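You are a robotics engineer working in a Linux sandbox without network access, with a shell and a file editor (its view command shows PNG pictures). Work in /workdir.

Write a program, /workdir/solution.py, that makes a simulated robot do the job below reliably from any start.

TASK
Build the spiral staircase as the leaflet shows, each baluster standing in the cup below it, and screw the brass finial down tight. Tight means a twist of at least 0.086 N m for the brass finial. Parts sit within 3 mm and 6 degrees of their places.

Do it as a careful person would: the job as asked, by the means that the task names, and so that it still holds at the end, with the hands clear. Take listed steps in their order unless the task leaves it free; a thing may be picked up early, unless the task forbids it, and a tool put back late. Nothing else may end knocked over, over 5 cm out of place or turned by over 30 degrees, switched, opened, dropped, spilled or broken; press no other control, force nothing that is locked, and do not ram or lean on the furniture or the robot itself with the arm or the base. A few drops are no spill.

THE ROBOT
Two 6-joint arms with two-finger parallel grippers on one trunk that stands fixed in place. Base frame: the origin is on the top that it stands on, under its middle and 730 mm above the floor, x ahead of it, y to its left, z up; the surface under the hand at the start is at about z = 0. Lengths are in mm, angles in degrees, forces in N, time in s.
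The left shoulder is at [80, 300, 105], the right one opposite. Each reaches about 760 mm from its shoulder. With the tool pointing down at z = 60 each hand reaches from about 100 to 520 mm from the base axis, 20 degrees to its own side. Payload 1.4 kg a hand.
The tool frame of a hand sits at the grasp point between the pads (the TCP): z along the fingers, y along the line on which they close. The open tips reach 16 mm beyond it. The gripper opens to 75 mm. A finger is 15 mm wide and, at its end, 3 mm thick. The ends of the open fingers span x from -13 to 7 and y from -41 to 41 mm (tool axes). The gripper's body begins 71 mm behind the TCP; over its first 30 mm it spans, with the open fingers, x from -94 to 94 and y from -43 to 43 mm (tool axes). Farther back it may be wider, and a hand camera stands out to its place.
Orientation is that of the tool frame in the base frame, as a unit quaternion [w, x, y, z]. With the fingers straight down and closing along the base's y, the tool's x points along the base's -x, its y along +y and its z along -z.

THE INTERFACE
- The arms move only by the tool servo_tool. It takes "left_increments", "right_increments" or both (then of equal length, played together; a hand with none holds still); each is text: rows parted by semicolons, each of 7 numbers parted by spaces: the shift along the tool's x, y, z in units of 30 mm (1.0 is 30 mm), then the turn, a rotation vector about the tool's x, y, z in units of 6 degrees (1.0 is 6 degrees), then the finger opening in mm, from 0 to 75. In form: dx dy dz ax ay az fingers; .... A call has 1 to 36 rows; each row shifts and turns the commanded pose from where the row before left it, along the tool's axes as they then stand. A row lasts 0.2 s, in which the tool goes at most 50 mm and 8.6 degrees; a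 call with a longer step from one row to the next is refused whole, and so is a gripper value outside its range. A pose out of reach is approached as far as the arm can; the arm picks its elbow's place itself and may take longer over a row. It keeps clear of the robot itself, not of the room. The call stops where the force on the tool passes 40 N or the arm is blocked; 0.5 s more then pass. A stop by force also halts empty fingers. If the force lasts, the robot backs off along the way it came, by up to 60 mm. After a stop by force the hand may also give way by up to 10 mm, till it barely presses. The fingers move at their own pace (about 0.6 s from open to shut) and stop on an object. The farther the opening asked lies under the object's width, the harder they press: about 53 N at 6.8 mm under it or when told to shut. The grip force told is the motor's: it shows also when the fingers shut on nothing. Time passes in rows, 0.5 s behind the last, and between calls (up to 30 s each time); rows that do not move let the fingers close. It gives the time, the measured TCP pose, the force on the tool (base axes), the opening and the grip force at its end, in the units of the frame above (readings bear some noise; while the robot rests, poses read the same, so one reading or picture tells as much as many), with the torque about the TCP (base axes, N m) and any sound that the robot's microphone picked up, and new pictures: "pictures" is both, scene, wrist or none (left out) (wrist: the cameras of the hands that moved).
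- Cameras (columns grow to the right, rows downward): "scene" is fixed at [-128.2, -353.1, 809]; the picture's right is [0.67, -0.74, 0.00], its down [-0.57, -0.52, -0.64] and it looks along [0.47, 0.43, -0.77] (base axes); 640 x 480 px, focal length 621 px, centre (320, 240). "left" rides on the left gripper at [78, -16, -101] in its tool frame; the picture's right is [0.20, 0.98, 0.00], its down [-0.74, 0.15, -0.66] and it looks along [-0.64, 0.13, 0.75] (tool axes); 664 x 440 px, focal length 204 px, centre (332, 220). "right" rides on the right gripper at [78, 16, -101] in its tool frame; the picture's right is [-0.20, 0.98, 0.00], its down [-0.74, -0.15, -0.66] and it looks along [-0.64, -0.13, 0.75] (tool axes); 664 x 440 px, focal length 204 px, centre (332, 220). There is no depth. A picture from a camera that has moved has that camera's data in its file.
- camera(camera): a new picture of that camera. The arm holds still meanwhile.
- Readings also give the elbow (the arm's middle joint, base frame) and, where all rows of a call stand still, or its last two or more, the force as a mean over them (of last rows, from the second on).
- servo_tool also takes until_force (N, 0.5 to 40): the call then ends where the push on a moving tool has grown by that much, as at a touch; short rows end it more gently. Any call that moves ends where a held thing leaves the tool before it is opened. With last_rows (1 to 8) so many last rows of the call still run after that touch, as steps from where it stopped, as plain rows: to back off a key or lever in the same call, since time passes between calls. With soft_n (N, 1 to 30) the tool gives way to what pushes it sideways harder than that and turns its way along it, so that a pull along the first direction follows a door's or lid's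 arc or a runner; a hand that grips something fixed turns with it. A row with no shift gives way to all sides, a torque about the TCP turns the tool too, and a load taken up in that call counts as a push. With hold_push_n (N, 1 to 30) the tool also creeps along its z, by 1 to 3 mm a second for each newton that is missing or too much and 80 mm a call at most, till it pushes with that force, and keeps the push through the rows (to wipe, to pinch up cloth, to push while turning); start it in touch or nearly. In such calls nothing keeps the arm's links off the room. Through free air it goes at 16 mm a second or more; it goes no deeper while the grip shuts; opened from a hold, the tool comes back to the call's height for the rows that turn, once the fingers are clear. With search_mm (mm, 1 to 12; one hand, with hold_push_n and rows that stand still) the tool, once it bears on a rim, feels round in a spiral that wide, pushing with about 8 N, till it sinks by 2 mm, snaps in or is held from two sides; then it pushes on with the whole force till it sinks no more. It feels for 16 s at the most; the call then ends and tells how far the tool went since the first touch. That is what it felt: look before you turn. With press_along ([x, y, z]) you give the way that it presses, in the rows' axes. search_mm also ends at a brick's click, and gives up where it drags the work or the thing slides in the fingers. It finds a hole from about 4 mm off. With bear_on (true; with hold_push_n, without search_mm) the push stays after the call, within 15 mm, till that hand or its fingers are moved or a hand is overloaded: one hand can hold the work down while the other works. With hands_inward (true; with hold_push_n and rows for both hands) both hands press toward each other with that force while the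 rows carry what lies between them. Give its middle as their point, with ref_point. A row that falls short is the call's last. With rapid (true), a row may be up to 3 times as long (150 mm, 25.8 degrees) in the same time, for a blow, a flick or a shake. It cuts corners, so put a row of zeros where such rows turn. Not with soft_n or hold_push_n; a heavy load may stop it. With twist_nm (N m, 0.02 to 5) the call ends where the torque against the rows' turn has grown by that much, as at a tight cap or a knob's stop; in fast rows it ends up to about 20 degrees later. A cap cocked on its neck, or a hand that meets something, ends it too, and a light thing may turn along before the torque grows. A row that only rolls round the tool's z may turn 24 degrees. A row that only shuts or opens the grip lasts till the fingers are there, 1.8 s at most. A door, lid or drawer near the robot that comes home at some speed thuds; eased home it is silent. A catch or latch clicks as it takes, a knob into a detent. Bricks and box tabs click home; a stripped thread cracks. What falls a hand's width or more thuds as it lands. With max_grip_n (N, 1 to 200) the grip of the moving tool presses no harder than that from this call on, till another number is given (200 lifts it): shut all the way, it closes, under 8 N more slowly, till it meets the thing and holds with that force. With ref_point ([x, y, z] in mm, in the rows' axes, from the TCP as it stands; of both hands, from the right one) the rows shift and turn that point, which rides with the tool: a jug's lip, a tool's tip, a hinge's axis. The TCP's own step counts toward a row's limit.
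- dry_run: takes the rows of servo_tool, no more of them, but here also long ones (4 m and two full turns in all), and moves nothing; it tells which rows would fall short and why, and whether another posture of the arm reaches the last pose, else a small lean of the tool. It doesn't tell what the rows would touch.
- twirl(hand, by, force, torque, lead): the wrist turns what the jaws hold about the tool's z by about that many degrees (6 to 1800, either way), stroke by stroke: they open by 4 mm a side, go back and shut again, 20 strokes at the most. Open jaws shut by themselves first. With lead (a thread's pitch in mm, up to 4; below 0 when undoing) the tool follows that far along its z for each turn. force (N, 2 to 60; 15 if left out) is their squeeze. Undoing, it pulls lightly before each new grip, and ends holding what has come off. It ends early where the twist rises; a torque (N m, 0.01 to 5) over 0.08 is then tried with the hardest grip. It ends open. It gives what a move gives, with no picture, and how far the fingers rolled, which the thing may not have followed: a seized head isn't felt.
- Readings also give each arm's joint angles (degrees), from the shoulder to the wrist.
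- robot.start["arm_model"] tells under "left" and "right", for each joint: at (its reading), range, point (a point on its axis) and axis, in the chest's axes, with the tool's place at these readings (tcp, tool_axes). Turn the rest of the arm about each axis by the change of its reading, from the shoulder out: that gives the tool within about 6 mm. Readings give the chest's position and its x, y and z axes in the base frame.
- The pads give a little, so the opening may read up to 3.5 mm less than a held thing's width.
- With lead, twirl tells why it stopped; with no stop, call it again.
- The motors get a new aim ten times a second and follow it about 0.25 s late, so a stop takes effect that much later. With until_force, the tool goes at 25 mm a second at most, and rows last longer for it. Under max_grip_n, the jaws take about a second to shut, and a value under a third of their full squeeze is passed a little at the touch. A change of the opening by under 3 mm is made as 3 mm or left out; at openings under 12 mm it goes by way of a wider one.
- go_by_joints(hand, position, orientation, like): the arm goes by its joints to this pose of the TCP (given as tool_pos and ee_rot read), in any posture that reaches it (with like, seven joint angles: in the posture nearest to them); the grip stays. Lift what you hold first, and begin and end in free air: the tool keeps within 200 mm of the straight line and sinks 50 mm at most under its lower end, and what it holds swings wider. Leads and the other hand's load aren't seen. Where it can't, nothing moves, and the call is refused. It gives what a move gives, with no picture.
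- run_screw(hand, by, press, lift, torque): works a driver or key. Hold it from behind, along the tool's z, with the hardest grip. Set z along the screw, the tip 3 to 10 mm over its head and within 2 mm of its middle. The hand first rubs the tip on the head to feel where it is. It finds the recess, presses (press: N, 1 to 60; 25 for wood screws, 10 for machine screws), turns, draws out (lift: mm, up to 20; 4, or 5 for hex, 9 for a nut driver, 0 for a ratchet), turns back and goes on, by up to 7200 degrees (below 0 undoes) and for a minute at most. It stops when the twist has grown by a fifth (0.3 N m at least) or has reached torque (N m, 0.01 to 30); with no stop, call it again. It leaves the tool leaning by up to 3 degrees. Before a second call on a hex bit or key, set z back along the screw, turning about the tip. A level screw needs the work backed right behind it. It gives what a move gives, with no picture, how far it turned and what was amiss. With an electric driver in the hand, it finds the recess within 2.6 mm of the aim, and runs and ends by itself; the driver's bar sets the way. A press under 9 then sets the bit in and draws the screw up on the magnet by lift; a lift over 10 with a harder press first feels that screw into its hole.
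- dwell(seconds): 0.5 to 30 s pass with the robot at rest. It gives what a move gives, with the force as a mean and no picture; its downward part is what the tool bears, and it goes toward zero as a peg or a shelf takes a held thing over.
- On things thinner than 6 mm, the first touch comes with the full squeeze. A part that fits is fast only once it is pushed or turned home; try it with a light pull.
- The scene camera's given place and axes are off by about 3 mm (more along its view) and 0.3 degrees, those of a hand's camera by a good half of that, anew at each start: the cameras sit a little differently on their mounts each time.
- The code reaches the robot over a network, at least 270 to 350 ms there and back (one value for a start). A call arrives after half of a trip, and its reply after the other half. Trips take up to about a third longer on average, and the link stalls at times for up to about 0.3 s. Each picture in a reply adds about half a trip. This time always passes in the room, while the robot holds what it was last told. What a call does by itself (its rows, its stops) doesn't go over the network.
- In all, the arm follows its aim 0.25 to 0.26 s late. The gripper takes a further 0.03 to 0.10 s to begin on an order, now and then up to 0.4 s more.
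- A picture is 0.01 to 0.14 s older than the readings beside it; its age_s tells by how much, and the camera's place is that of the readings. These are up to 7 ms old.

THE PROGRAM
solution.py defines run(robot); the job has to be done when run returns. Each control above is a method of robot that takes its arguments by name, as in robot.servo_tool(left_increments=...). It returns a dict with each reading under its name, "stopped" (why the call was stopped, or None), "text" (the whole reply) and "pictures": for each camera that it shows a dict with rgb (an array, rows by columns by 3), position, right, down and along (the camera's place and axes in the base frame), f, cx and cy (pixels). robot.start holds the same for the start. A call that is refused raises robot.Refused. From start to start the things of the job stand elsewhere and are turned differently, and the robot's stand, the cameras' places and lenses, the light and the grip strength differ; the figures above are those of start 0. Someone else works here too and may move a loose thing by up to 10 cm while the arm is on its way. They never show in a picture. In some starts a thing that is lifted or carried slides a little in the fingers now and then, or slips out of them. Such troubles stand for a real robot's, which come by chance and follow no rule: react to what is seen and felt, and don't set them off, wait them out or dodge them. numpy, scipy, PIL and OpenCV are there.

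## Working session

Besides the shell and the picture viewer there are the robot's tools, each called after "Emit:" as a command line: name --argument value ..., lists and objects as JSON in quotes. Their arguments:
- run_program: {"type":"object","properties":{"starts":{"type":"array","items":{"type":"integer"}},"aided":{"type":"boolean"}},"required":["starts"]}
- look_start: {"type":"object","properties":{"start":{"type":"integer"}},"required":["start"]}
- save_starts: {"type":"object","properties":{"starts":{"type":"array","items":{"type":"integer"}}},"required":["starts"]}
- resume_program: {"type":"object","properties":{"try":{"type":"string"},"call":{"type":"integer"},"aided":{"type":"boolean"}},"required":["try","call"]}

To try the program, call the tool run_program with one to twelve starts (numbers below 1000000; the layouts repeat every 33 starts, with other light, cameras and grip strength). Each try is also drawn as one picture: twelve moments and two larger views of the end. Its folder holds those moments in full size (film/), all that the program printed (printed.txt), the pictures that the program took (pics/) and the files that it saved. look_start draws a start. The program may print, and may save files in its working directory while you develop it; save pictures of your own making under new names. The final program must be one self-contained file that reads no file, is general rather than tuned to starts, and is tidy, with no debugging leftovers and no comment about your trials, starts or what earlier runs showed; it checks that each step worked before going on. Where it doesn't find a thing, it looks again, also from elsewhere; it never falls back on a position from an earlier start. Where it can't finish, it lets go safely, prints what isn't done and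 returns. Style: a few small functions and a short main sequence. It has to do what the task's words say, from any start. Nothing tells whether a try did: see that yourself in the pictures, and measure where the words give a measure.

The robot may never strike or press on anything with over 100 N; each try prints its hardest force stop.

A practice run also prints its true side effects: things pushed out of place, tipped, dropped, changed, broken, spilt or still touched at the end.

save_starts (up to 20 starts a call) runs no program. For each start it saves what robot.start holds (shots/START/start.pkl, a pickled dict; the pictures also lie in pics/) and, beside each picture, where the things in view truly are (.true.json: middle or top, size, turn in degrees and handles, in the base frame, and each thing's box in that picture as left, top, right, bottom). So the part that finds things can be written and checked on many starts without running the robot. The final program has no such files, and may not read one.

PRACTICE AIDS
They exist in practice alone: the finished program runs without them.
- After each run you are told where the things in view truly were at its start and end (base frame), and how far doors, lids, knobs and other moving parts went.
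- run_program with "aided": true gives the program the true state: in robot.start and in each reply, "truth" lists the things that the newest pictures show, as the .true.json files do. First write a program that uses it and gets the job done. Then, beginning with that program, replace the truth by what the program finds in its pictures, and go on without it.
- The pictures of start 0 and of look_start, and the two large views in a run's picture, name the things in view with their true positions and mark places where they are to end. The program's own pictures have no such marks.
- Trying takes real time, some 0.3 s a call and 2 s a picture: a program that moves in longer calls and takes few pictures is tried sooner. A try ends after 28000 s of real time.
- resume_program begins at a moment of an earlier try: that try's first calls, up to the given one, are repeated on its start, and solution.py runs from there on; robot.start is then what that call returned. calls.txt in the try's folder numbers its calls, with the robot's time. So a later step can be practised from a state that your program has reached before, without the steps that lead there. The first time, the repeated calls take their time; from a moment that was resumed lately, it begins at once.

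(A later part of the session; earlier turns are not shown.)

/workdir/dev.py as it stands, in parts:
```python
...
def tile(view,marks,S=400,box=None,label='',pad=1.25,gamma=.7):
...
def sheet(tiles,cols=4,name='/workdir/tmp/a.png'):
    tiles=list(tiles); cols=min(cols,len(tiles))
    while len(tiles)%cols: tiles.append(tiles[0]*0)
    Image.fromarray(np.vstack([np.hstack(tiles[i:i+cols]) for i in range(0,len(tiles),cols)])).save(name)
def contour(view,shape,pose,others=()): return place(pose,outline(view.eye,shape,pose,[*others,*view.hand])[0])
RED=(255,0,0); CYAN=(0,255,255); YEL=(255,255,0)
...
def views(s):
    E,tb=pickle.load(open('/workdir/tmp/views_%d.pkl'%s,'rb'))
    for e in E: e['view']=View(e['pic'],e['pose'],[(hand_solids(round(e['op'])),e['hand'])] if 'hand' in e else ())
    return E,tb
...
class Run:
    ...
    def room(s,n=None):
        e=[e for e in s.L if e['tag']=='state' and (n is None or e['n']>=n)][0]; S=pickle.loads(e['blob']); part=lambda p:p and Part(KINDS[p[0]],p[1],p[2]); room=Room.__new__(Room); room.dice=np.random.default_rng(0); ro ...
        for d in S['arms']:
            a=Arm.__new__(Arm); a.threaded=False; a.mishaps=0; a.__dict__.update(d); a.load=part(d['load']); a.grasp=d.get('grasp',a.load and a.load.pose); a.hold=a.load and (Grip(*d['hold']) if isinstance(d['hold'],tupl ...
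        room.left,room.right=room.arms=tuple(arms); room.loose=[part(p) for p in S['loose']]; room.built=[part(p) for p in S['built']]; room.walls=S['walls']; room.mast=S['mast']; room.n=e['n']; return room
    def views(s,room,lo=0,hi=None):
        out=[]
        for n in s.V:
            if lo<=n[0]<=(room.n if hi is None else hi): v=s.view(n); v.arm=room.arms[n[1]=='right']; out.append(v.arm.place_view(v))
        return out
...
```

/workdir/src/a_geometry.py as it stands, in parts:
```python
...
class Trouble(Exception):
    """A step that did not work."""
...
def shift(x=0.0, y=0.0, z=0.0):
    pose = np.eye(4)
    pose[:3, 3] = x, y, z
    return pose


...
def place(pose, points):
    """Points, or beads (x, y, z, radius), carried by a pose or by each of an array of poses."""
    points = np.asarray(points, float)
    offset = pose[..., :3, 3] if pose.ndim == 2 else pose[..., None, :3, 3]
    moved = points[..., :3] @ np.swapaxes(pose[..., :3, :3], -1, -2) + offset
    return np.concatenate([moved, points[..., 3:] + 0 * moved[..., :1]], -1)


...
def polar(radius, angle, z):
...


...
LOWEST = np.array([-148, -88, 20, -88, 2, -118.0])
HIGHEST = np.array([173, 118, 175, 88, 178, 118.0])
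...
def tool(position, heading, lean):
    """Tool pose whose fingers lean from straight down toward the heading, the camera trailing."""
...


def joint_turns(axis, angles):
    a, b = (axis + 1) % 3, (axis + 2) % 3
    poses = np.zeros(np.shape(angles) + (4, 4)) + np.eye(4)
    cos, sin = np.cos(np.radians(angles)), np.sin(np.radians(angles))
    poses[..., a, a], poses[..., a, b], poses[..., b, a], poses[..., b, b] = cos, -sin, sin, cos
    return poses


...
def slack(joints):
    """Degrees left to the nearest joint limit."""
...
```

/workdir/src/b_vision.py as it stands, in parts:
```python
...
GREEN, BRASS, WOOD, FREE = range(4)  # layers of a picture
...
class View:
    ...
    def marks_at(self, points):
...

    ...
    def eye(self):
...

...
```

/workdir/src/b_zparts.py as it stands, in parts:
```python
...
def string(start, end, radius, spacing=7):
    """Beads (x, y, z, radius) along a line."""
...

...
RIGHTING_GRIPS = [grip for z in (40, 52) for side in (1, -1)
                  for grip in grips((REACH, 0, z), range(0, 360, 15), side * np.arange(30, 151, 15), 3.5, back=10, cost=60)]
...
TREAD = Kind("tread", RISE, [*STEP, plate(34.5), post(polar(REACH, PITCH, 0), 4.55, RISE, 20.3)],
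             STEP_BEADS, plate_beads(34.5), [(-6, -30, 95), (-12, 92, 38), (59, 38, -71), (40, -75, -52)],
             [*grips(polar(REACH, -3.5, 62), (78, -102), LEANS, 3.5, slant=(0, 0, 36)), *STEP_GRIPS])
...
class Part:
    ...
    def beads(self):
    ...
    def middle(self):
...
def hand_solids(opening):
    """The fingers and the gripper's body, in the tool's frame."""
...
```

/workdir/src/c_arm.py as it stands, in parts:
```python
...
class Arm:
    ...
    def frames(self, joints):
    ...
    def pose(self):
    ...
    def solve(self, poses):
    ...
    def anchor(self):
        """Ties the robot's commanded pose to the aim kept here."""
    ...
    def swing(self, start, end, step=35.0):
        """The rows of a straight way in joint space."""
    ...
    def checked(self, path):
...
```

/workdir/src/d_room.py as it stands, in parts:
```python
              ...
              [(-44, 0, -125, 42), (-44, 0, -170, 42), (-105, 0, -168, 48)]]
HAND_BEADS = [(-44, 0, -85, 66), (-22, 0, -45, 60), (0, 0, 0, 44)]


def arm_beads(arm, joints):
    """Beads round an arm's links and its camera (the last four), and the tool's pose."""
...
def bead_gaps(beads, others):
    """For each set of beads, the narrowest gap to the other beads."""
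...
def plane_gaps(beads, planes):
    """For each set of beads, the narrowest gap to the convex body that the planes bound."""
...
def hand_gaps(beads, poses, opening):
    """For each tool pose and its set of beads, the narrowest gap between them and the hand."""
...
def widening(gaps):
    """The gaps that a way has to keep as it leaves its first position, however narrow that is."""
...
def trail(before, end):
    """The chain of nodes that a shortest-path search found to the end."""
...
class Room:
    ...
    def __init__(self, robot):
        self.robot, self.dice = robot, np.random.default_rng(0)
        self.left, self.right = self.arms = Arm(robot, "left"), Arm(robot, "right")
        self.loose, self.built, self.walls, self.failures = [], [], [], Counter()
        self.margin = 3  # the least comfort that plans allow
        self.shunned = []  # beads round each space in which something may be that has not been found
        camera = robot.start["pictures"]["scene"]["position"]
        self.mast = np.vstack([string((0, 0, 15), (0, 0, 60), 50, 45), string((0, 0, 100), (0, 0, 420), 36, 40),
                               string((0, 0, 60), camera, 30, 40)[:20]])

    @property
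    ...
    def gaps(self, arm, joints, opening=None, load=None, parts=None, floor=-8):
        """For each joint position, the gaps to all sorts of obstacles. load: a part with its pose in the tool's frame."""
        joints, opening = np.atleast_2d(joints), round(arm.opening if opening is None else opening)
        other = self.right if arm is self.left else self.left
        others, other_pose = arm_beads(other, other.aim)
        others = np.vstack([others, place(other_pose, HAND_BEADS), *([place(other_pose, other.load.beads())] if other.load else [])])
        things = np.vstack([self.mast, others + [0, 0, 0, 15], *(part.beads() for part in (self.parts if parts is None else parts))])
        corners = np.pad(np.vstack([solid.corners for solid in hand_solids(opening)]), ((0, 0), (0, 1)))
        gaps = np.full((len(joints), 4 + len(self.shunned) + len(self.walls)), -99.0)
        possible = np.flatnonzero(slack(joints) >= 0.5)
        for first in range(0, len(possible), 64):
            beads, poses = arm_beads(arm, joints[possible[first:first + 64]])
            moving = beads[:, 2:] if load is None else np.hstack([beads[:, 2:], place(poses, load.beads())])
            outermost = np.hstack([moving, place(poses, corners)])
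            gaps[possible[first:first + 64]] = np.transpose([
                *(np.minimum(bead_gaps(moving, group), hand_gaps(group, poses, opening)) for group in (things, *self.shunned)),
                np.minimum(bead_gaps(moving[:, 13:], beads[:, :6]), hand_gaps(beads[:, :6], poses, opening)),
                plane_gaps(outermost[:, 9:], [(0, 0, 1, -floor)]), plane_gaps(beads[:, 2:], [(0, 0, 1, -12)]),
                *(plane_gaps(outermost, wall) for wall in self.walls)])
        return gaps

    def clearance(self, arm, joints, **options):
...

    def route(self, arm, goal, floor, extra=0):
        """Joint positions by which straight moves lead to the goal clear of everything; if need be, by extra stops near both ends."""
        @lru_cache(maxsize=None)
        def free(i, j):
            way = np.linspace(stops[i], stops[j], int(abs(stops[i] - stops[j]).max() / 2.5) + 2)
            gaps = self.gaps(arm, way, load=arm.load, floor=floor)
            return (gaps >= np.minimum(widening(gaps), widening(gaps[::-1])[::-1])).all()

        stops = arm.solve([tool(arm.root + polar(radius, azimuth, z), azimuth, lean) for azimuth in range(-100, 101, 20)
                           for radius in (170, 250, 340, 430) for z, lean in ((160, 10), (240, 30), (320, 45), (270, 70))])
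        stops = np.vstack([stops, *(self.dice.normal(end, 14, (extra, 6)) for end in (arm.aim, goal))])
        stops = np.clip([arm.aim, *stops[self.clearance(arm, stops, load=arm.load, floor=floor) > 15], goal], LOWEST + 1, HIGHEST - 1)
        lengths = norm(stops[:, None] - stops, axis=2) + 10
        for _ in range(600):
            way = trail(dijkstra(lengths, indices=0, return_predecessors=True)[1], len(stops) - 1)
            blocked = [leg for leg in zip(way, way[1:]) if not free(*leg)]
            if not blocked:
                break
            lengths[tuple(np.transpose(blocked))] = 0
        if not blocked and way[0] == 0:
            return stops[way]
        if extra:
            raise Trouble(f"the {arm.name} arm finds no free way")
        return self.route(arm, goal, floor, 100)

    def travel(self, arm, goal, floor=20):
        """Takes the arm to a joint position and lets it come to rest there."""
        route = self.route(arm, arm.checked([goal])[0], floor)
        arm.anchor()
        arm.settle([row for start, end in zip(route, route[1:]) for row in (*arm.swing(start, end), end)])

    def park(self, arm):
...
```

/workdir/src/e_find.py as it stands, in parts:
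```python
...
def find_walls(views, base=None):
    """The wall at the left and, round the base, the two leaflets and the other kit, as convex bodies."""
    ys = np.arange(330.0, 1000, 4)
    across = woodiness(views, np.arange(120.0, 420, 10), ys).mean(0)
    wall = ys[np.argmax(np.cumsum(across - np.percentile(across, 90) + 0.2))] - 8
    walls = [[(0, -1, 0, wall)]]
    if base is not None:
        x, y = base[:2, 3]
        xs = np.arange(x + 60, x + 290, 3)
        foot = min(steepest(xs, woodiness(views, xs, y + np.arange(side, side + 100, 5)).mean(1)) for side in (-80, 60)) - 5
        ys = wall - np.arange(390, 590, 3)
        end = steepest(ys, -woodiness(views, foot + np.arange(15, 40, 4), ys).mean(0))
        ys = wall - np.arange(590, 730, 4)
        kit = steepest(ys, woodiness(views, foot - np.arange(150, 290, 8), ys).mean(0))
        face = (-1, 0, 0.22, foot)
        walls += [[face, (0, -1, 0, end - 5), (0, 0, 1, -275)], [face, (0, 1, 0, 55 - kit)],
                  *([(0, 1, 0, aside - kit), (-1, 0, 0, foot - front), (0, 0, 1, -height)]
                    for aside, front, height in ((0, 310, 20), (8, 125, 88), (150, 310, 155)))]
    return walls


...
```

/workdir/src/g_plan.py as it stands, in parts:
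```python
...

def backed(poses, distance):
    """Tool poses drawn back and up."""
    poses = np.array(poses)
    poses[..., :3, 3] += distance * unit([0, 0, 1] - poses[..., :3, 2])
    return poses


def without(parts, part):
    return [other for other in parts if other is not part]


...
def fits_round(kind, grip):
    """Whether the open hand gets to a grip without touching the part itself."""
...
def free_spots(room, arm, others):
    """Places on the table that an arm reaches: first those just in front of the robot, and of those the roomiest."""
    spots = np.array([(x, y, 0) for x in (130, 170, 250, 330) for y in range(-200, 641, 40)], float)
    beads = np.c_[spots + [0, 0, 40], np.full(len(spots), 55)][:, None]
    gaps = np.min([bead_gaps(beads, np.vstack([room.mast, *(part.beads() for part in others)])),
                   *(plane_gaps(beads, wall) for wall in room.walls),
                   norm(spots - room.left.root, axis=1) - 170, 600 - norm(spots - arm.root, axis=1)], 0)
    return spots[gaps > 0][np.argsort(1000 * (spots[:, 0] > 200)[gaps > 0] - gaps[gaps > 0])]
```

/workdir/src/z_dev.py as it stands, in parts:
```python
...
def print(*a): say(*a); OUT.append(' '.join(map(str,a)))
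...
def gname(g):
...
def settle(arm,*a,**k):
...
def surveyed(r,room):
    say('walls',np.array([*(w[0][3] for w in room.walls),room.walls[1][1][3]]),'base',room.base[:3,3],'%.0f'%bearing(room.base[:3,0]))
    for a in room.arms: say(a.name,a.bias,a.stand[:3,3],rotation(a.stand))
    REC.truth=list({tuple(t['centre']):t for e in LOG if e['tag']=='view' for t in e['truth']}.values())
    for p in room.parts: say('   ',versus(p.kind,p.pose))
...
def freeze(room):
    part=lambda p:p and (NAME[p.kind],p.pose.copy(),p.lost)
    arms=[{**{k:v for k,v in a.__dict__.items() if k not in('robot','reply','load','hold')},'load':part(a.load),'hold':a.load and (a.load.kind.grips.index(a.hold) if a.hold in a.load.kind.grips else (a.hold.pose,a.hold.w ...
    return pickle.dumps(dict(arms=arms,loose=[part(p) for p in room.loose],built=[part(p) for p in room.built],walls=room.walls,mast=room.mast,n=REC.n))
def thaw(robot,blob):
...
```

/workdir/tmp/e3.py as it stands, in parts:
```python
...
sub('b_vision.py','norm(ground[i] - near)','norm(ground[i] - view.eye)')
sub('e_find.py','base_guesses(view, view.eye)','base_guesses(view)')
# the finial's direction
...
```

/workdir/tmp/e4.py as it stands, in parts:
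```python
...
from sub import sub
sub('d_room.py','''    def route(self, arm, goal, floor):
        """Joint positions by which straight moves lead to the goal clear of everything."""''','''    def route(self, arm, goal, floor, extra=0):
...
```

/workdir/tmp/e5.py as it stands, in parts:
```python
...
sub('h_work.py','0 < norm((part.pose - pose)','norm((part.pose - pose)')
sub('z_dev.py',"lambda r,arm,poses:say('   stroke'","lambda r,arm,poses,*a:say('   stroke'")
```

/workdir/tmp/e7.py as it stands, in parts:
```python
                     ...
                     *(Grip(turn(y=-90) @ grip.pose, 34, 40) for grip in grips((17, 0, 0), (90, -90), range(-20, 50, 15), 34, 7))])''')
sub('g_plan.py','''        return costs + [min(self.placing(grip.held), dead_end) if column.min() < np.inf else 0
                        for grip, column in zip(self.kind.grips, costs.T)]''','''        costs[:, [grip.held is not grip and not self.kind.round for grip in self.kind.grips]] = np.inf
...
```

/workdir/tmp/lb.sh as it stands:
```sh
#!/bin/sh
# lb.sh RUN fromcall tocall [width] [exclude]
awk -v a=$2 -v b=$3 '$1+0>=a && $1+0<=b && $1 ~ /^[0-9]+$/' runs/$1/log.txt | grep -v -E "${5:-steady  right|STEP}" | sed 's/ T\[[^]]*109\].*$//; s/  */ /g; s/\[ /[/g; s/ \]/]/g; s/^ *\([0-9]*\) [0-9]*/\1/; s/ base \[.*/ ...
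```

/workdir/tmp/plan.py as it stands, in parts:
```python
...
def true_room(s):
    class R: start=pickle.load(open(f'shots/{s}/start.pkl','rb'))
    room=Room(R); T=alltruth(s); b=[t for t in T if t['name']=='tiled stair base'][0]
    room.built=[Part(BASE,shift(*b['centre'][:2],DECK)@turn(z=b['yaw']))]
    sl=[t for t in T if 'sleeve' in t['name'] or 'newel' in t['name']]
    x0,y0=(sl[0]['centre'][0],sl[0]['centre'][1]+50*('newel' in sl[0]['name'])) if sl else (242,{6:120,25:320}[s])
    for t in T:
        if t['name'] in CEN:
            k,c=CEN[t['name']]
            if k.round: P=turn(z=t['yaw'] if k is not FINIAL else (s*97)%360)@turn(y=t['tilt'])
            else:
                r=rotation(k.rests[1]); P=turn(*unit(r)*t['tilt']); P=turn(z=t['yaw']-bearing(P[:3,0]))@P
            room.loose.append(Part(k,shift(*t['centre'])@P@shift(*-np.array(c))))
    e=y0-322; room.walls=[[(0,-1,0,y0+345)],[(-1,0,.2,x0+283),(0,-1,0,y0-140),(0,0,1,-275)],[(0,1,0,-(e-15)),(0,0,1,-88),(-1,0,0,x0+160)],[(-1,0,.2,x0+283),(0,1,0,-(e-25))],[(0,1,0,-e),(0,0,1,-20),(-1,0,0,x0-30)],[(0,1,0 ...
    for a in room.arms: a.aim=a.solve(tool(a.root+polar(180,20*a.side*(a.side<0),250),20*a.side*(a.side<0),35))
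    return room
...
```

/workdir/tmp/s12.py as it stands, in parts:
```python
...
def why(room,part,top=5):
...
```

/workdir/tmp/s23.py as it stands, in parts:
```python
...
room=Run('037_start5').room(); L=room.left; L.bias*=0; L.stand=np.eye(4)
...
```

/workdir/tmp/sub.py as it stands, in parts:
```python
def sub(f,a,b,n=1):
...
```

```bash
cd /workdir; export OMP_NUM_THREADS=1; python - <<'EOF' | cut -c1-260
exec(open('tmp/s23.py').read())
G=lambda m:np.minimum(bead_gaps(b[:,2:],m),hand_gaps(m,p,30))
gb=G(string((0,0,15),(0,0,60),50,45)); gl=G(string((0,0,60),(-110,0,520),22,20)); gv=G(string((0,0,100),(0,0,420),36,40))
fl=np.minimum(plane_gaps(b[:,9:],[(0,0,1,0)]),place(p,np.vstack([x.corners for x in hand_solids(30)]))[...,2].min(1))
foot=np.minimum(bead_gaps(b[:,15:],b[:,:2]),hand_gaps(b[:,:2],p,30))
keep=fl>0
print('old',((np.minimum(np.minimum(gb,gv),s)>3)&bad&keep).sum(),((np.minimum(np.minimum(gb,gv),s)<=3)&~bad&keep).sum(),(bad&keep).sum())
for dl in (5,12,20):
  for dv in (-99,-10,0,10):
    o=[]
    for ds in (0,8,14):
        c=np.min([gb,gl-dl,gv-dv,s-ds],0); o.append((int(((c>3)&bad&keep).sum()),int(((c<=3)&~bad&keep).sum())))
    print(dl,dv,o)
for run,n in [('037_start11',449),('037_start13',870),('037_start6',507)]:
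    a=Run(run).room(n).left; a.bias=a.bias*0; a.stand=np.eye(4); b,p=arm_beads(a,a.aim[None]); print(G(string((0,0,60),(-110,0,520),22,20)),G(string((0,0,100),(0,0,420),36,40)),np.minimum(bead_gaps(b[:,15:],b[:,:6]),hand_gaps(b[:,:6],p,30)))
EOF
```

```text
old 17 1043 122
5 -99 [(22, 309), (19, 380), (12, 439)]
5 -10 [(18, 664), (15, 735), (8, 792)]
5 0 [(17, 1043), (14, 1111), (7, 1168)]
5 10 [(15, 1484), (12, 1550), (5, 1606)]
12 -99 [(21, 384), (18, 455), (11, 514)]
12 -10 [(18, 682), (15, 753), (8, 810)]
12 0 [(17, 1044), (14, 1112), (7, 1169)]
12 10 [(15, 1484), (12, 1550), (5, 1606)]
20 -99 [(19, 481), (16, 551), (9, 608)]
20 -10 [(18, 720), (15, 790), (8, 847)]
20 0 [(17, 1051), (14, 1119), (7, 1176)]
20 10 [(15, 1484), (12, 1550), (5, 1606)]
[40.] [21.84] [11.46]
[22.34] [9.91] [40.]
[29.74] [6.29] [40.]
```

```bash
cd /workdir; export OMP_NUM_THREADS=1; cat > tmp/e1.py <<'EOF'
exec(open('/workdir/tmp/sub.py').read())
sub('d_room.py','''        camera = robot.start["pictures"]["scene"]["position"]
        self.mast = np.vstack([string((0, 0, 15), (0, 0, 60), 50, 45), string((0, 0, 100), (0, 0, 420), 36, 40),
                               string((0, 0, 60), camera, 30, 40)[:20]])
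''','')
sub('d_room.py','''HAND_BEADS = [(-44, 0, -85, 66), (-22, 0, -45, 60), (0, 0, 0, 44)]
''','''HAND_BEADS = [(-44, 0, -85, 66), (-22, 0, -45, 60), (0, 0, 0, 44)]
MAST = np.vstack([(0, 0, 15, 50), (0, 0, 60, 50), string((-10, 0, 100), (-110, 0, 520), 42, 35)])
''')
sub('d_room.py','things = np.vstack([self.mast, others','things = np.vstack([MAST, others')
sub('d_room.py','hand_gaps(beads[:, :6], poses, opening)),','hand_gaps(beads[:, :6], poses, opening)) - 8,')
sub('g_plan.py','np.vstack([room.mast, *(part','np.vstack([MAST, *(part')
sub('d_room.py','''        stops = np.vstack([stops, *(self.dice.normal(end, 14, (extra, 6)) for end in (arm.aim, goal))])
''','''        for end in (arm.aim, goal) if extra else ():
            poses = [shift(*self.dice.normal(0, 0.4 * far, 3)) @ backed(arm.frames(end)[-1], far) for far in np.linspace(15, 90, extra)]
            stops = np.vstack([stops, arm.solve(poses), self.dice.normal(end, 14, (extra, 6))])
''')
sub('d_room.py','return self.route(arm, goal, floor, 100)','return self.route(arm, goal, floor, 60)')
# backed moves to geometry
s=open('/workdir/src/g_plan.py').read(); a=s.index('def backed('); b=s.index('def without(')
blk=s[a:b]; open('/workdir/src/g_plan.py','w').write(s[:a]+s[b:])
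sub('a_geometry.py','def joint_turns(axis, angles):',blk+'def joint_turns(axis, angles):')
sub('e_find.py','    walls = [[(0, -1, 0, wall)]]\n','    walls = [[(0, -1, 0, wall)], [(1, 0, 0, 155), (0, 0, 1, -245)]]\n')
sub('e_find.py','"""The wall at the left and, round the base, the two leaflets and the other kit, as convex bodies."""','"""As convex bodies: the wall at the left, what lies behind the robot and, round the base, two leaflets and the other kit."""')
sub('z_dev.py','walls=room.walls,mast=room.mast,','walls=room.walls,')
sub('z_dev.py',"room.walls=S['walls']; room.mast=S['mast'];","room.walls=[*S['walls'],[(1, 0, 0, 155), (0, 0, 1, -245)]];")
sub('z_dev.py',"room.walls[1][1][3]","room.walls[2][1][3]")
EOF
python tmp/e1.py; sed -i "s/room.walls=S\['walls'\]; room.mast=S\['mast'\];/room.walls=S['walls']+[[(1, 0, 0, 155), (0, 0, 1, -245)]]*('mast' in S); room.mast=MAST;/" dev.py; grep -n "mast" src/*.py tmp/plan.py | cut -c1-120; grep -o "room.walls=\[\[(0,-1,0,y0+345)\]," tmp/plan.py && sed -i 's/room.walls=\[\[(0,-1,0,y0+345)\],/room.walls=[[(0,-1,0,y0+345)],[(1, 0, 0, 155), (0, 0, 1, -245)],/' tmp/plan.py
cat > tmp/s24.py <<'EOF'
exec(open('tmp/s12.py').read())
for run,n in [('037_start11',449),('037_start16',410),('037_start13',870)]:
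    room=Run(run).room(n); a=room.left; goal=a.solve(tool(a.root+polar(180,0,250),0,35)); o=[]; print(room.gaps(a,a.aim,floor=20).round())
    for k in range(6):
        t0=time.time()
        try: o.append('%d/%.1fs'%(len(room.route(a,goal,20)),time.time()-t0))
        except Trouble as e: o.append('FAIL/%.1fs'%(time.time()-t0))
    print(run,o)
EOF
python tmp/s24.py | cut -c1-200
```

```text
room.walls=[[(0,-1,0,y0+345)],
[[  7.  -0.  26. 101.  50. 399. 425. 255. 321. 405.  87.]]
037_start11 ['FAIL/1.7s', 'FAIL/1.5s', 'FAIL/1.6s', 'FAIL/1.7s', 'FAIL/1.7s', 'FAIL/1.7s']
[[  6.  32.  37.  45.  74. 131. 359. 304. 312. 454. 104.]]
037_start16 ['3/0.1s', '3/0.1s', '3/0.1s', '3/0.1s', '3/0.1s', '3/0.1s']
[[  9.  32.  12.  64.  93. 391. 391. 241. 296. 391.  55.]]
037_start13 ['3/0.8s', '4/1.9s', '3/0.8s', '3/0.7s', '4/1.4s', '3/0.9s']
```

```bash
cd /workdir; export OMP_NUM_THREADS=1; python - <<'EOF'
s=open('/workdir/src/d_room.py').read(); a=s.index('    def route('); b=s.index('    def travel(')
new='''    def route(self, arm, goal, floor, extra, leeway):
        """Joint positions by which straight moves lead to the goal, or None.

        extra: the number of additional stops near each end; leeway: by how much the gaps may be narrower than usual."""
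        @lru_cache(maxsize=None)
        def free(i, j):
            way = np.linspace(stops[i], stops[j], int(abs(stops[i] - stops[j]).max() / 2.5) + 2)
            gaps = self.gaps(arm, way, load=arm.load, floor=floor)
            return (gaps + leeway >= np.minimum(widening(gaps), widening(gaps[::-1])[::-1])).all()

        stops = arm.solve([tool(arm.root + polar(radius, azimuth, z), azimuth, lean) for azimuth in range(-100, 101, 20)
                           for radius in (170, 250, 340, 430) for z, lean in ((160, 10), (240, 30), (320, 45), (270, 70))])
        for end in (arm.aim, goal) if extra else ():
            poses = [shift(*self.dice.normal(0, 0.4 * far, 3)) @ backed(arm.frames(end)[-1], far) for far in np.linspace(15, 90, extra)]
            stops = np.vstack([stops, arm.solve(poses), self.dice.normal(end, 14, (extra, 6))])
        stops = stops[self.clearance(arm, stops, load=arm.load, floor=floor) + 2 * leeway > 15]
        stops = np.clip([arm.aim, *stops, goal], LOWEST + 1, HIGHEST - 1)
        lengths = norm(stops[:, None] - stops, axis=2) + 10
        for _ in range(600):
            way = trail(dijkstra(lengths, indices=0, return_predecessors=True)[1], len(stops) - 1)
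            blocked = [leg for leg in zip(way, way[1:]) if not free(*leg)]
            if not blocked:
                return stops[way] if way[0] == 0 else None
            lengths[tuple(np.transpose(blocked))] = 0

'''
s=s[:a]+new+s[b:]
s=s.replace('''        route = self.route(arm, arm.checked([goal])[0], floor)
        arm.anchor()
        arm.settle([row for start, end in zip(route, route[1:]) for row in (*arm.swing(start, end), end)])
''','''        for extra, leeway in ((0, 0), (60, 0), (60, 3), (60, 6))[:2 + 2 * bool(arm.mishaps)]:
            route = self.route(arm, arm.checked([goal])[0], floor, extra, leeway)
            if route is not None:
                arm.anchor()
                return arm.settle([row for start, end in zip(route, route[1:]) for row in (*arm.swing(start, end), end)])
        raise Trouble(f"the {arm.name} arm finds no free way")
''')
open('/workdir/src/d_room.py','w').write(s)
EOF
cat > tmp/s24.py <<'EOF'
exec(open('tmp/s12.py').read())
for run,n in [('037_start11',449),('037_start16',410),('037_start13',870)]:
    room=Run(run).room(n); a=room.left; goal=a.solve(tool(a.root+polar(180,0,250),0,35)); o=[]
    for k in ((0,0),(60,0),(60,3),(60,3),(60,6),(60,6)):
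        t0=time.time(); r=room.route(a,goal,20,*k); o.append('%s/%.1fs'%(r is not None and len(r),time.time()-t0))
    print(run,o)
EOF
python tmp/s24.py | cut -c1-200; grep -n mishaps src/[a-y]*.py | cut -c1-170
```

```text
037_start11 ['False/0.5s', 'False/1.1s', '3/0.3s', '3/0.3s', '3/0.1s', '3/0.2s']
037_start16 ['3/0.1s', '3/0.1s', '3/0.1s', '3/0.1s', '2/0.1s', '2/0.1s']
037_start13 ['False/0.5s', '3/0.2s', '3/0.9s', '3/0.1s', '3/0.1s', '3/0.2s']
src/c_arm.py:18:        self.reply, self.opening, self.mishaps = robot.start, 75.0, 0
src/d_room.py:150:        for extra, leeway in ((0, 0), (60, 0), (60, 3), (60, 6))[:2 + 2 * bool(arm.mishaps)]:
src/h_work.py:87:    arm.load, arm.hold, arm.threaded, arm.mishaps = Part(part.kind, arm.grasp), grip.held, threaded, 0
src/h_work.py:94:        arm.mishaps += 1
src/h_work.py:247:            left.threaded, left.mishaps = True, 0
src/h_work.py:310:    if begun and left.mishaps:
src/h_work.py:315:    elif cost == np.inf or left.mishaps > 1:
src/i_main.py:5:    arm.reply, arm.mishaps = room.robot.dwell(seconds=0.5), arm.mishaps + 1
src/i_main.py:6:    if arm.load and (not arm.holding() or (arm.threaded and arm.mishaps > 3)):
```

```bash
cd /workdir; export OMP_NUM_THREADS=1; sh tmp/lb.sh 037_start21 740 935 190 "steady|STEP" | head -90
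```

```text
740 lags 1 -2 0 -0 -2 way [[57.0, -45], [7.0, -45]]
740 set_home -45.0
741 sight [-0 -0 8] a-45 hand[0 -0 1][-0 0 0] w11 lag[0 0 1] Ls0.85 Ll0.91
745 accept True [0 0 0] [-0 0 -45] sleeve [385 123 178] y18 T[393 123 179] y-94 t0 Ls1.00 Ll0.94
747 restage right finial@[171 177 8] b0/120 [162 66 8]
747 take right finial@[171 177 8] b0/120
752 refit True finial [157 191 7] y-30 T[168 189 9] y124 t93 lag[1 -1 2] Rf0.73 Rf0.60
754 refit True finial [156 192 6] y-33 T[168 189 9] y124 t93 lag[-0 -1 -1] Rf0.69 Rf0.58
756 refit True finial [161 187 6] y-40 T[168 189 9] y124 t93 lag[-0 -1 0] Rf0.64 Rf0.71
756 Trouble: the finial lies the other way round.
761 take left finial@[152 202 6] b0/75 False
765 refit True finial [161 195 6] y-19 T[170 190 9] y73 t93 lag[-1 0 -1] Lf0.30 Lf0.52
765 Trouble: the finial lies the other way round.
769 restage right finial@[175 186 8] b-180/-105 [132 -64 8]
769 take right finial@[175 186 8] b-180/-105
774 refit True finial [163 191 6] y-15 T[170 190 9] y73 t93 lag[0 0 5] Rf0.61 Rf0.52
776 refit True finial [162 191 6] y-14 T[170 190 9] y73 t93 lag[-0 -0 -1] Rf0.69 Rf0.41
784 took hand[0 -1 2][-0 0 -0] w16 Rf0.78
784 put_down right [132 -64 8]
792 refit True finial [131 -79 9] y64 T[142 -78 9] y-178 t93 lag[0 -0 0] Rf0.62 Rf0.57
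794 take left finial@[134 -62 10] b0/90 False
798 refit True finial [134 -75 9] y71 T[142 -78 9] y-178 t93 lag[0 -1 1] Lf0.74 Lf0.59
800 refit True finial [133 -75 9] y72 T[142 -78 9] y-178 t93 lag[-0 0 1] Lf0.73 Lf0.55
806 took hand[0 -0 -1][-0 -0 0] w16 Lf0.79
806 thread -75.0
810 touch_down -75.0
811 sight [-1 -1 22] a-74 hand[0 0 -1][0 -0 0] w16 lag[0 -0 -1] Lf0.83 Ls0.82
814 sight [7 0 11] a-74 hand[0 0 -1][0 0 0] w16 lag[0 0 5] Lf0.79 Ls0.96
817 sight [-2 -0 24] a-75 hand[1 0 -0][1 -0 0] w16 lag[0 -0 0] Lf0.86 Ls0.84
819 sight [-0 -1 14] a-75 hand[1 0 -0][0 -0 0] w16 lag[0 -0 -1] Lf0.80 Ls0.82
823 sight [0 0 17] a-74 hand[1 0 -0][0 0 0] w16 lag[0 0 -0] Lf0.77 Ls0.83
825 sight [0 -0 9] a-75 hand[1 0 -0][0 0 0] w16 lag[0 0 5] Lf0.70 Ls0.94
827 sight [0 0 20] a-75 hand[1 0 -0][1 -0 0] w16 lag[-0 0 0] Lf0.85 Ls0.86
829 sight [1 -2 15] a-74 hand[1 0 -0][0 0 0] w16 lag[0 0 -0] Lf0.76 Ls0.86
832 sight [0 -2 18] a-74 hand[1 0 -0][0 0 0] w16 lag[0 0 0] Lf0.76 Ls0.89
834 sight [0 -1 6] a-75 hand[1 0 -0][1 -0 0] w16 lag[0 -0 2] Lf0.64 Ls0.95
837 accept False [2 -5 5] [-5 -10 -75] finial [388 125 228] y18 T[393 122 229] y-142 t0 Lf0.83 Ls0.88
837 take left finial@[391 127 212] 0/45 False
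842 refit True finial [386 122 228] y20 T[393 122 229] y-142 t0 lag[-0 -0 -2] Lf0.68
844 refit True finial [374 116 229] y19 T[393 122 229] y-142 t0 lag[0 0 -2] Lf0.82
847 refit True finial [372 116 228] y19 T[393 122 229] y-142 t0 lag[0 -1 -1] Lf0.87
851 Trouble: the finial has slipped from the left hand.
855 refit False finial [371 114 250] y19 T[393 122 229] y-146 t0 lag[-0 -1 -1] Lf0.17
856 search finial [371 114 249]
874 found; missing []
874 found; missing []
874 take left finial@[390 125 212] ~0/45 True
878 refit True finial [386 122 227] y9 T[393 122 229] y-146 t0 lag[0 -1 -2] Lf0.00 Lf0.00 Lf0.00 Lf0.67
880 refit True finial [376 123 230] y10 T[393 122 229] y-146 t0 lag[0 -0 -2] Lf0.81
882 refit True finial [374 124 230] y8 T[393 122 229] y-146 t0 lag[0 0 -2] Lf0.82
886 Trouble: the finial has slipped from the left hand.
890 refit True finial [369 125 234] y-12 T[393 122 229] y-160 t0 lag[-0 -0 -0] Lf0.86
891 take left finial@[367 126 218] b0/60 False
895 refit True finial [369 125 233] y-11 T[393 122 229] y-160 t0 lag[-0 -0 -2] Lf0.85
897 refit True finial [373 123 228] y-13 T[393 122 229] y-160 t0 lag[-0 0 -2] Lf0.81
899 refit True finial [375 125 227] y-13 T[393 122 229] y-160 t0 lag[-0 0 -2] Lf0.76
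905 took hand[-0 -1 -1][-0 -0 -0] w15 Lf0.73
905 thread -115.0
911 Trouble: something is in the way of the left hand.
914 thread -115.0
920 Trouble: something is in the way of the left hand.
923 set_aside left
923 put_down left [162 66 8]
925 !! servo_tool stopped in row 10 (left hand): the held thing left the tool; the commanded pose is now the {}
925 Trouble: the left arm was stopped: stopped in row 10 (left hand): the held thing left the tool; the commanded pose is now the measured one.
929 refit False finial [302 65 207] y-34 T[372 104 232] y-179 t2 lag[-0 0 -2] Lf0.00
930 search finial [301 65 206]
```

```bash
cd /workdir; export OMP_NUM_THREADS=1; python - <<'EOF' | cut -c1-330
exec(open('tmp/s20.py').read().split("if __name__")[0]); exec(open('tmp/s12.py').read())
r=Run('037_start6'); room=r.room(644); print([np.round(w,1).tolist() for w in room.walls])
for p in room.loose:
    if p.kind is TREAD: why(room,p,7)
t=[p for p in room.loose if p.kind is TREAD][0]; print(t.pose.round(2), room.right.bias, room.right.stand[:3,3])
V=[v for v in r.views(room,0,700)]; V=sorted(V,key=lambda v:-v.marks_at(place(t.pose,TREAD.skeleton[:,:3]))[:,FREE].mean()/norm(v.eye-t.middle()))[:6]
sheet([tile(v,[(contour(v,TREAD.solids,t.pose)[::3],RED)],420,label=v.n,pad=6) for v in V],3)
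EOF
for s in 0 1 3 4 7 9 10 14 18 24 25; do grep -h -E "refit True newel|sight" runs/036_start$s/log.txt | head -6 | awk '{printf "%s ", ($3=="refit") ? $6 $7 : ""}'; grep -h "sight" runs/036_start$s/log.txt | sed -n 3p | grep -o "hand\[[^]]*\]"; done
```

```text
[[[0.0, -1.0, 0.0, 454.0]], [[-1.0, 0.0, 0.2, 538.6], [0.0, -1.0, 0.0, 8.0], [0.0, 0.0, 1.0, -275.0]], [[-1.0, 0.0, 0.2, 538.6], [0.0, 1.0, 0.0, 251.0]], [[0.0, 1.0, 0.0, 196.0], [-1.0, 0.0, 0.0, 228.6], [0.0, 0.0, 1.0, -20.0]], [[0.0, 1.0, 0.0, 204.0], [-1.0, 0.0, 0.0, 413.6], [0.0, 0.0, 1.0, -88.0]], [[0.0, 1.0, 0.0, 346.0], [
tread [659. -28.  42.] up [-0.04 -0.29  0.96] yaw 120
   left 23 ['-102/50 j10 f-11 p-11 w0:-11', '~-102/50 j69 f-9 p-9 w1:-11', '~-102/40 j32 f21 p21 w1:-25', 'b-140/50 j99 f-26 p-26 w1:-32', '~-102/60 j86 f-33 p-33 w0:-33', '-102/60 j50 f-35 p-35 w0:-35', 'b-155/50 j100 f-18 p-18 w1:-43']
   right 39 ['~-102/35 j56 f32 p32 w1:-10', '-102/50 j121 f-10 p-10 w0:-10', '~-102/40 j78 f20 p20 w1:-10', '~-102/50 j121 f-10 p-10 w0:-10', '~-102/50 j110 f-5 p-5 w1:-11', '-102/40 j90 f15 p15 w1:-12', '-102/35 j68 f28 p28 w1:-16']
[[ -0.51  -0.82  -0.27 691.66]
 [  0.86  -0.49  -0.11 -68.88]
 [ -0.04  -0.29   0.96   4.95]
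 [  0.     0.     0.     1.  ]] [ 2.28  0.78  0.15 -1.33  1.76 -1.19] [29.25 -1.45 -1.02]
[242.70.6 [241.568.8 [240.666.1    hand[-5.5  0.4 -0.6]
[252.5381. [248.5384.2 [246.1384.4    hand[-10.1   0.1   8.9]
[247.6475.4 [247.8474.7 [245.5480.8    hand[-6.   0.7  2.2]
[243.6175.1 [243.4175.3 [246.2176.3    hand[-5.   0.9  2.8]
[243.770.3 [244.70.5 [248.573.6    hand[-6.5  0.6  1.2]
[252.262.8 [251.59. [250.354.7    hand[-6.4  1.   2.1]
[241.167.5 [241.267.2 [248.268.3    hand[-2.4  0.3  2.4]
[247.571.6 [250.672.9 [253.174.2    hand[-8.3  0.5  1.5]
[246.174.4 [246.174.4 [245.74.1    hand[-0.4  0.1  3.7]
[241.667. [243.867.4 [248.867.5    hand[-8.4  0.4  1. ]
[238.1266.2 [240.5271.1     hand[-3.5  0.9  2.7]
```

View /workdir/tmp/a.png

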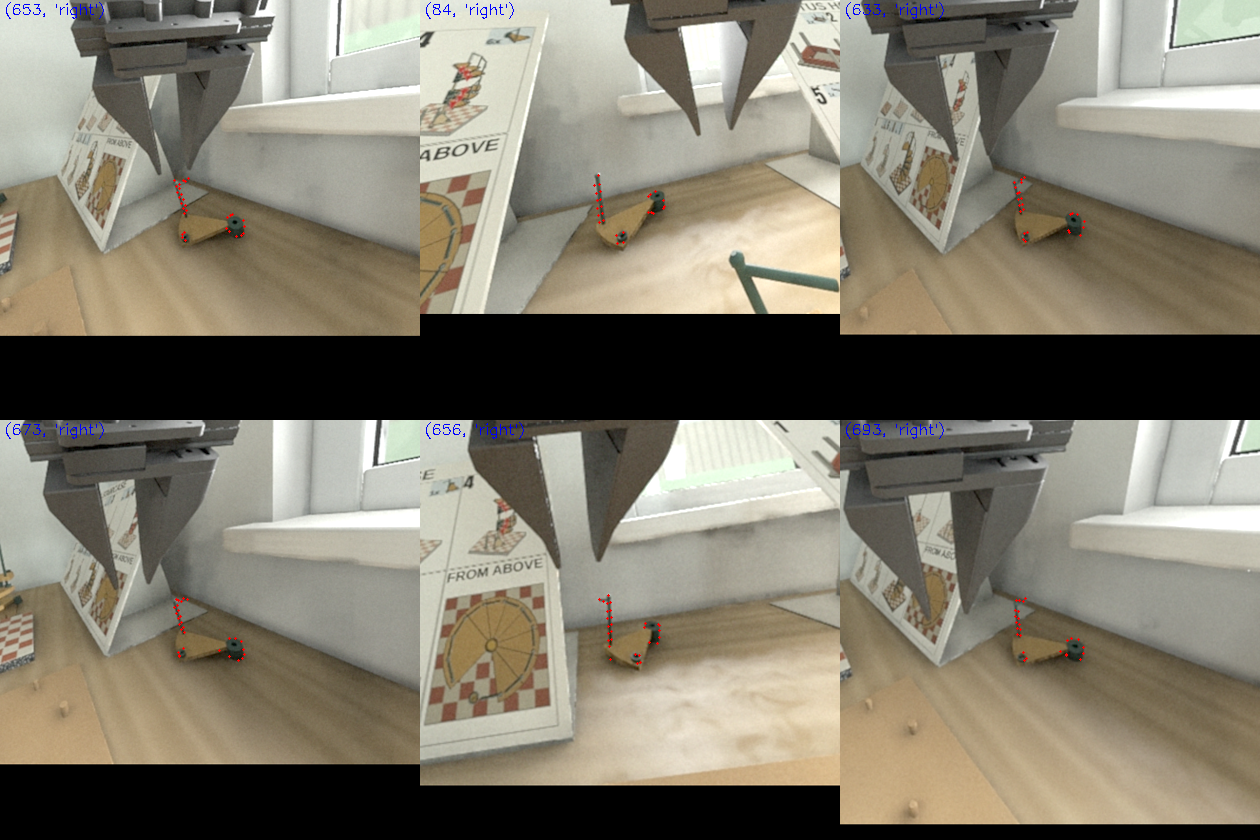

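```bash
cd /workdir; export OMP_NUM_THREADS=1; python - <<'EOF' | cut -c1-300
exec(open('tmp/s12.py').read())
r=Run('037_start6'); room=r.room(644); t=[p for p in room.loose if p.kind is TREAD][0]; R=room.right
G=TREAD.grips+RIGHTING_GRIPS; T=t.pose@np.array([g.pose for g in G]); res=[]
for g,P in zip(G,T):
    if not fits_round(TREAD,g): continue
    PP=np.array([backed(P,d) for d in (0,18,36)]+[shift(z=45)@P]); q=R.solve(PP)
    if slack(q).min()<1: continue
    gaps=room.gaps(R,q,opening=g.opening,parts=without(room.parts,t)); b,p=arm_beads(R,q); pts=np.hstack([b,place(p,np.pad(np.vstack([s.corners for s in hand_solids(g.opening)]),((0,0),(0,1))))])
    W=np.array(room.walls[1],float); d=(pts[...,:3]@W[:,:3].T+W[:,3]).max(-1)-pts[...,3]; i=np.unravel_index(d.argmin(),d.shape)
    res.append((gaps.min(),gname(g),g in RIGHTING_GRIPS,gaps.min(0).round().tolist()[:7],i[0],i[1],pts[i].round().tolist()))
for x in sorted(res)[::-1][:10]: print(*x)
r=Run('037_start6'); print(open(r.dir+'/log.txt').read().split('walls')[1][:400])
EOF
```

```text
-2.694654402005007 b-75/45 True [40.0, 32.0, 18.0, -2.0, 443.0, -3.0, 56.0] 3 45 [597.0, 11.0, 208.0, 0.0]
-5.385480516413324 b-105/45 True [40.0, 32.0, 17.0, -3.0, 441.0, -5.0, 92.0] 3 45 [622.0, 13.0, 215.0, 0.0]
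-5.695517906196802 b-90/45 True [40.0, 32.0, 16.0, -4.0, 440.0, -6.0, 73.0] 3 45 [609.0, 14.0, 212.0, 0.0]
-7.713642173949843 b-120/30 True [40.0, 32.0, 50.0, 41.0, 438.0, -8.0, 117.0] 3 49 [583.0, 16.0, 150.0, 0.0]
-9.041594027410213 b-120/30 True [40.0, 32.0, 38.0, 30.0, 437.0, -9.0, 117.0] 0 49 [586.0, 17.0, 94.0, 0.0]
-9.346630339418635 b-120/45 True [40.0, 32.0, 21.0, 1.0, 437.0, -9.0, 118.0] 0 49 [572.0, 17.0, 88.0, 0.0]
-9.740099748705926 ~-102/35 False [40.0, 32.0, 52.0, 32.0, 436.0, -10.0, 117.0] 3 49 [587.0, 18.0, 149.0, 0.0]
-9.950739509511507 -102/50 False [40.0, 32.0, 10.0, -10.0, 440.0, -6.0, 88.0] 3 45 [619.0, 14.0, 220.0, 0.0]
-10.225309865705807 ~-102/40 False [40.0, 32.0, 40.0, 20.0, 436.0, -10.0, 117.0] 3 49 [584.0, 18.0, 144.0, 0.0]
-10.34681836299496 ~-102/50 False [40.0, 32.0, 10.0, -10.0, 441.0, -5.0, 63.0] 0 45 [604.0, 13.0, 170.0, 0.0]
 [454.  538.6 538.6 196.  204.  346.    8. ] base [384.6 143.6  14. ] -88
  86   243 left [-1.7 -0.1 -0.2  4.8 -0.6 -1.6] [32.9 -1.8 -8.1] [ 0.1 -0.2  0. ]
  86   243 right [ 2.3  0.8  0.1 -1.3  1.8 -1.2] [29.3 -1.5 -1. ] [-0.6 -1.1  0. ]
  86   243     base [384.6 143.6 109. ] y-88 T[366 136 109] y-89 t0
  86   243     landing [383.7 334.2  36.2] y134 T[369 325  36] y132 t11
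  86   243     tread 
```

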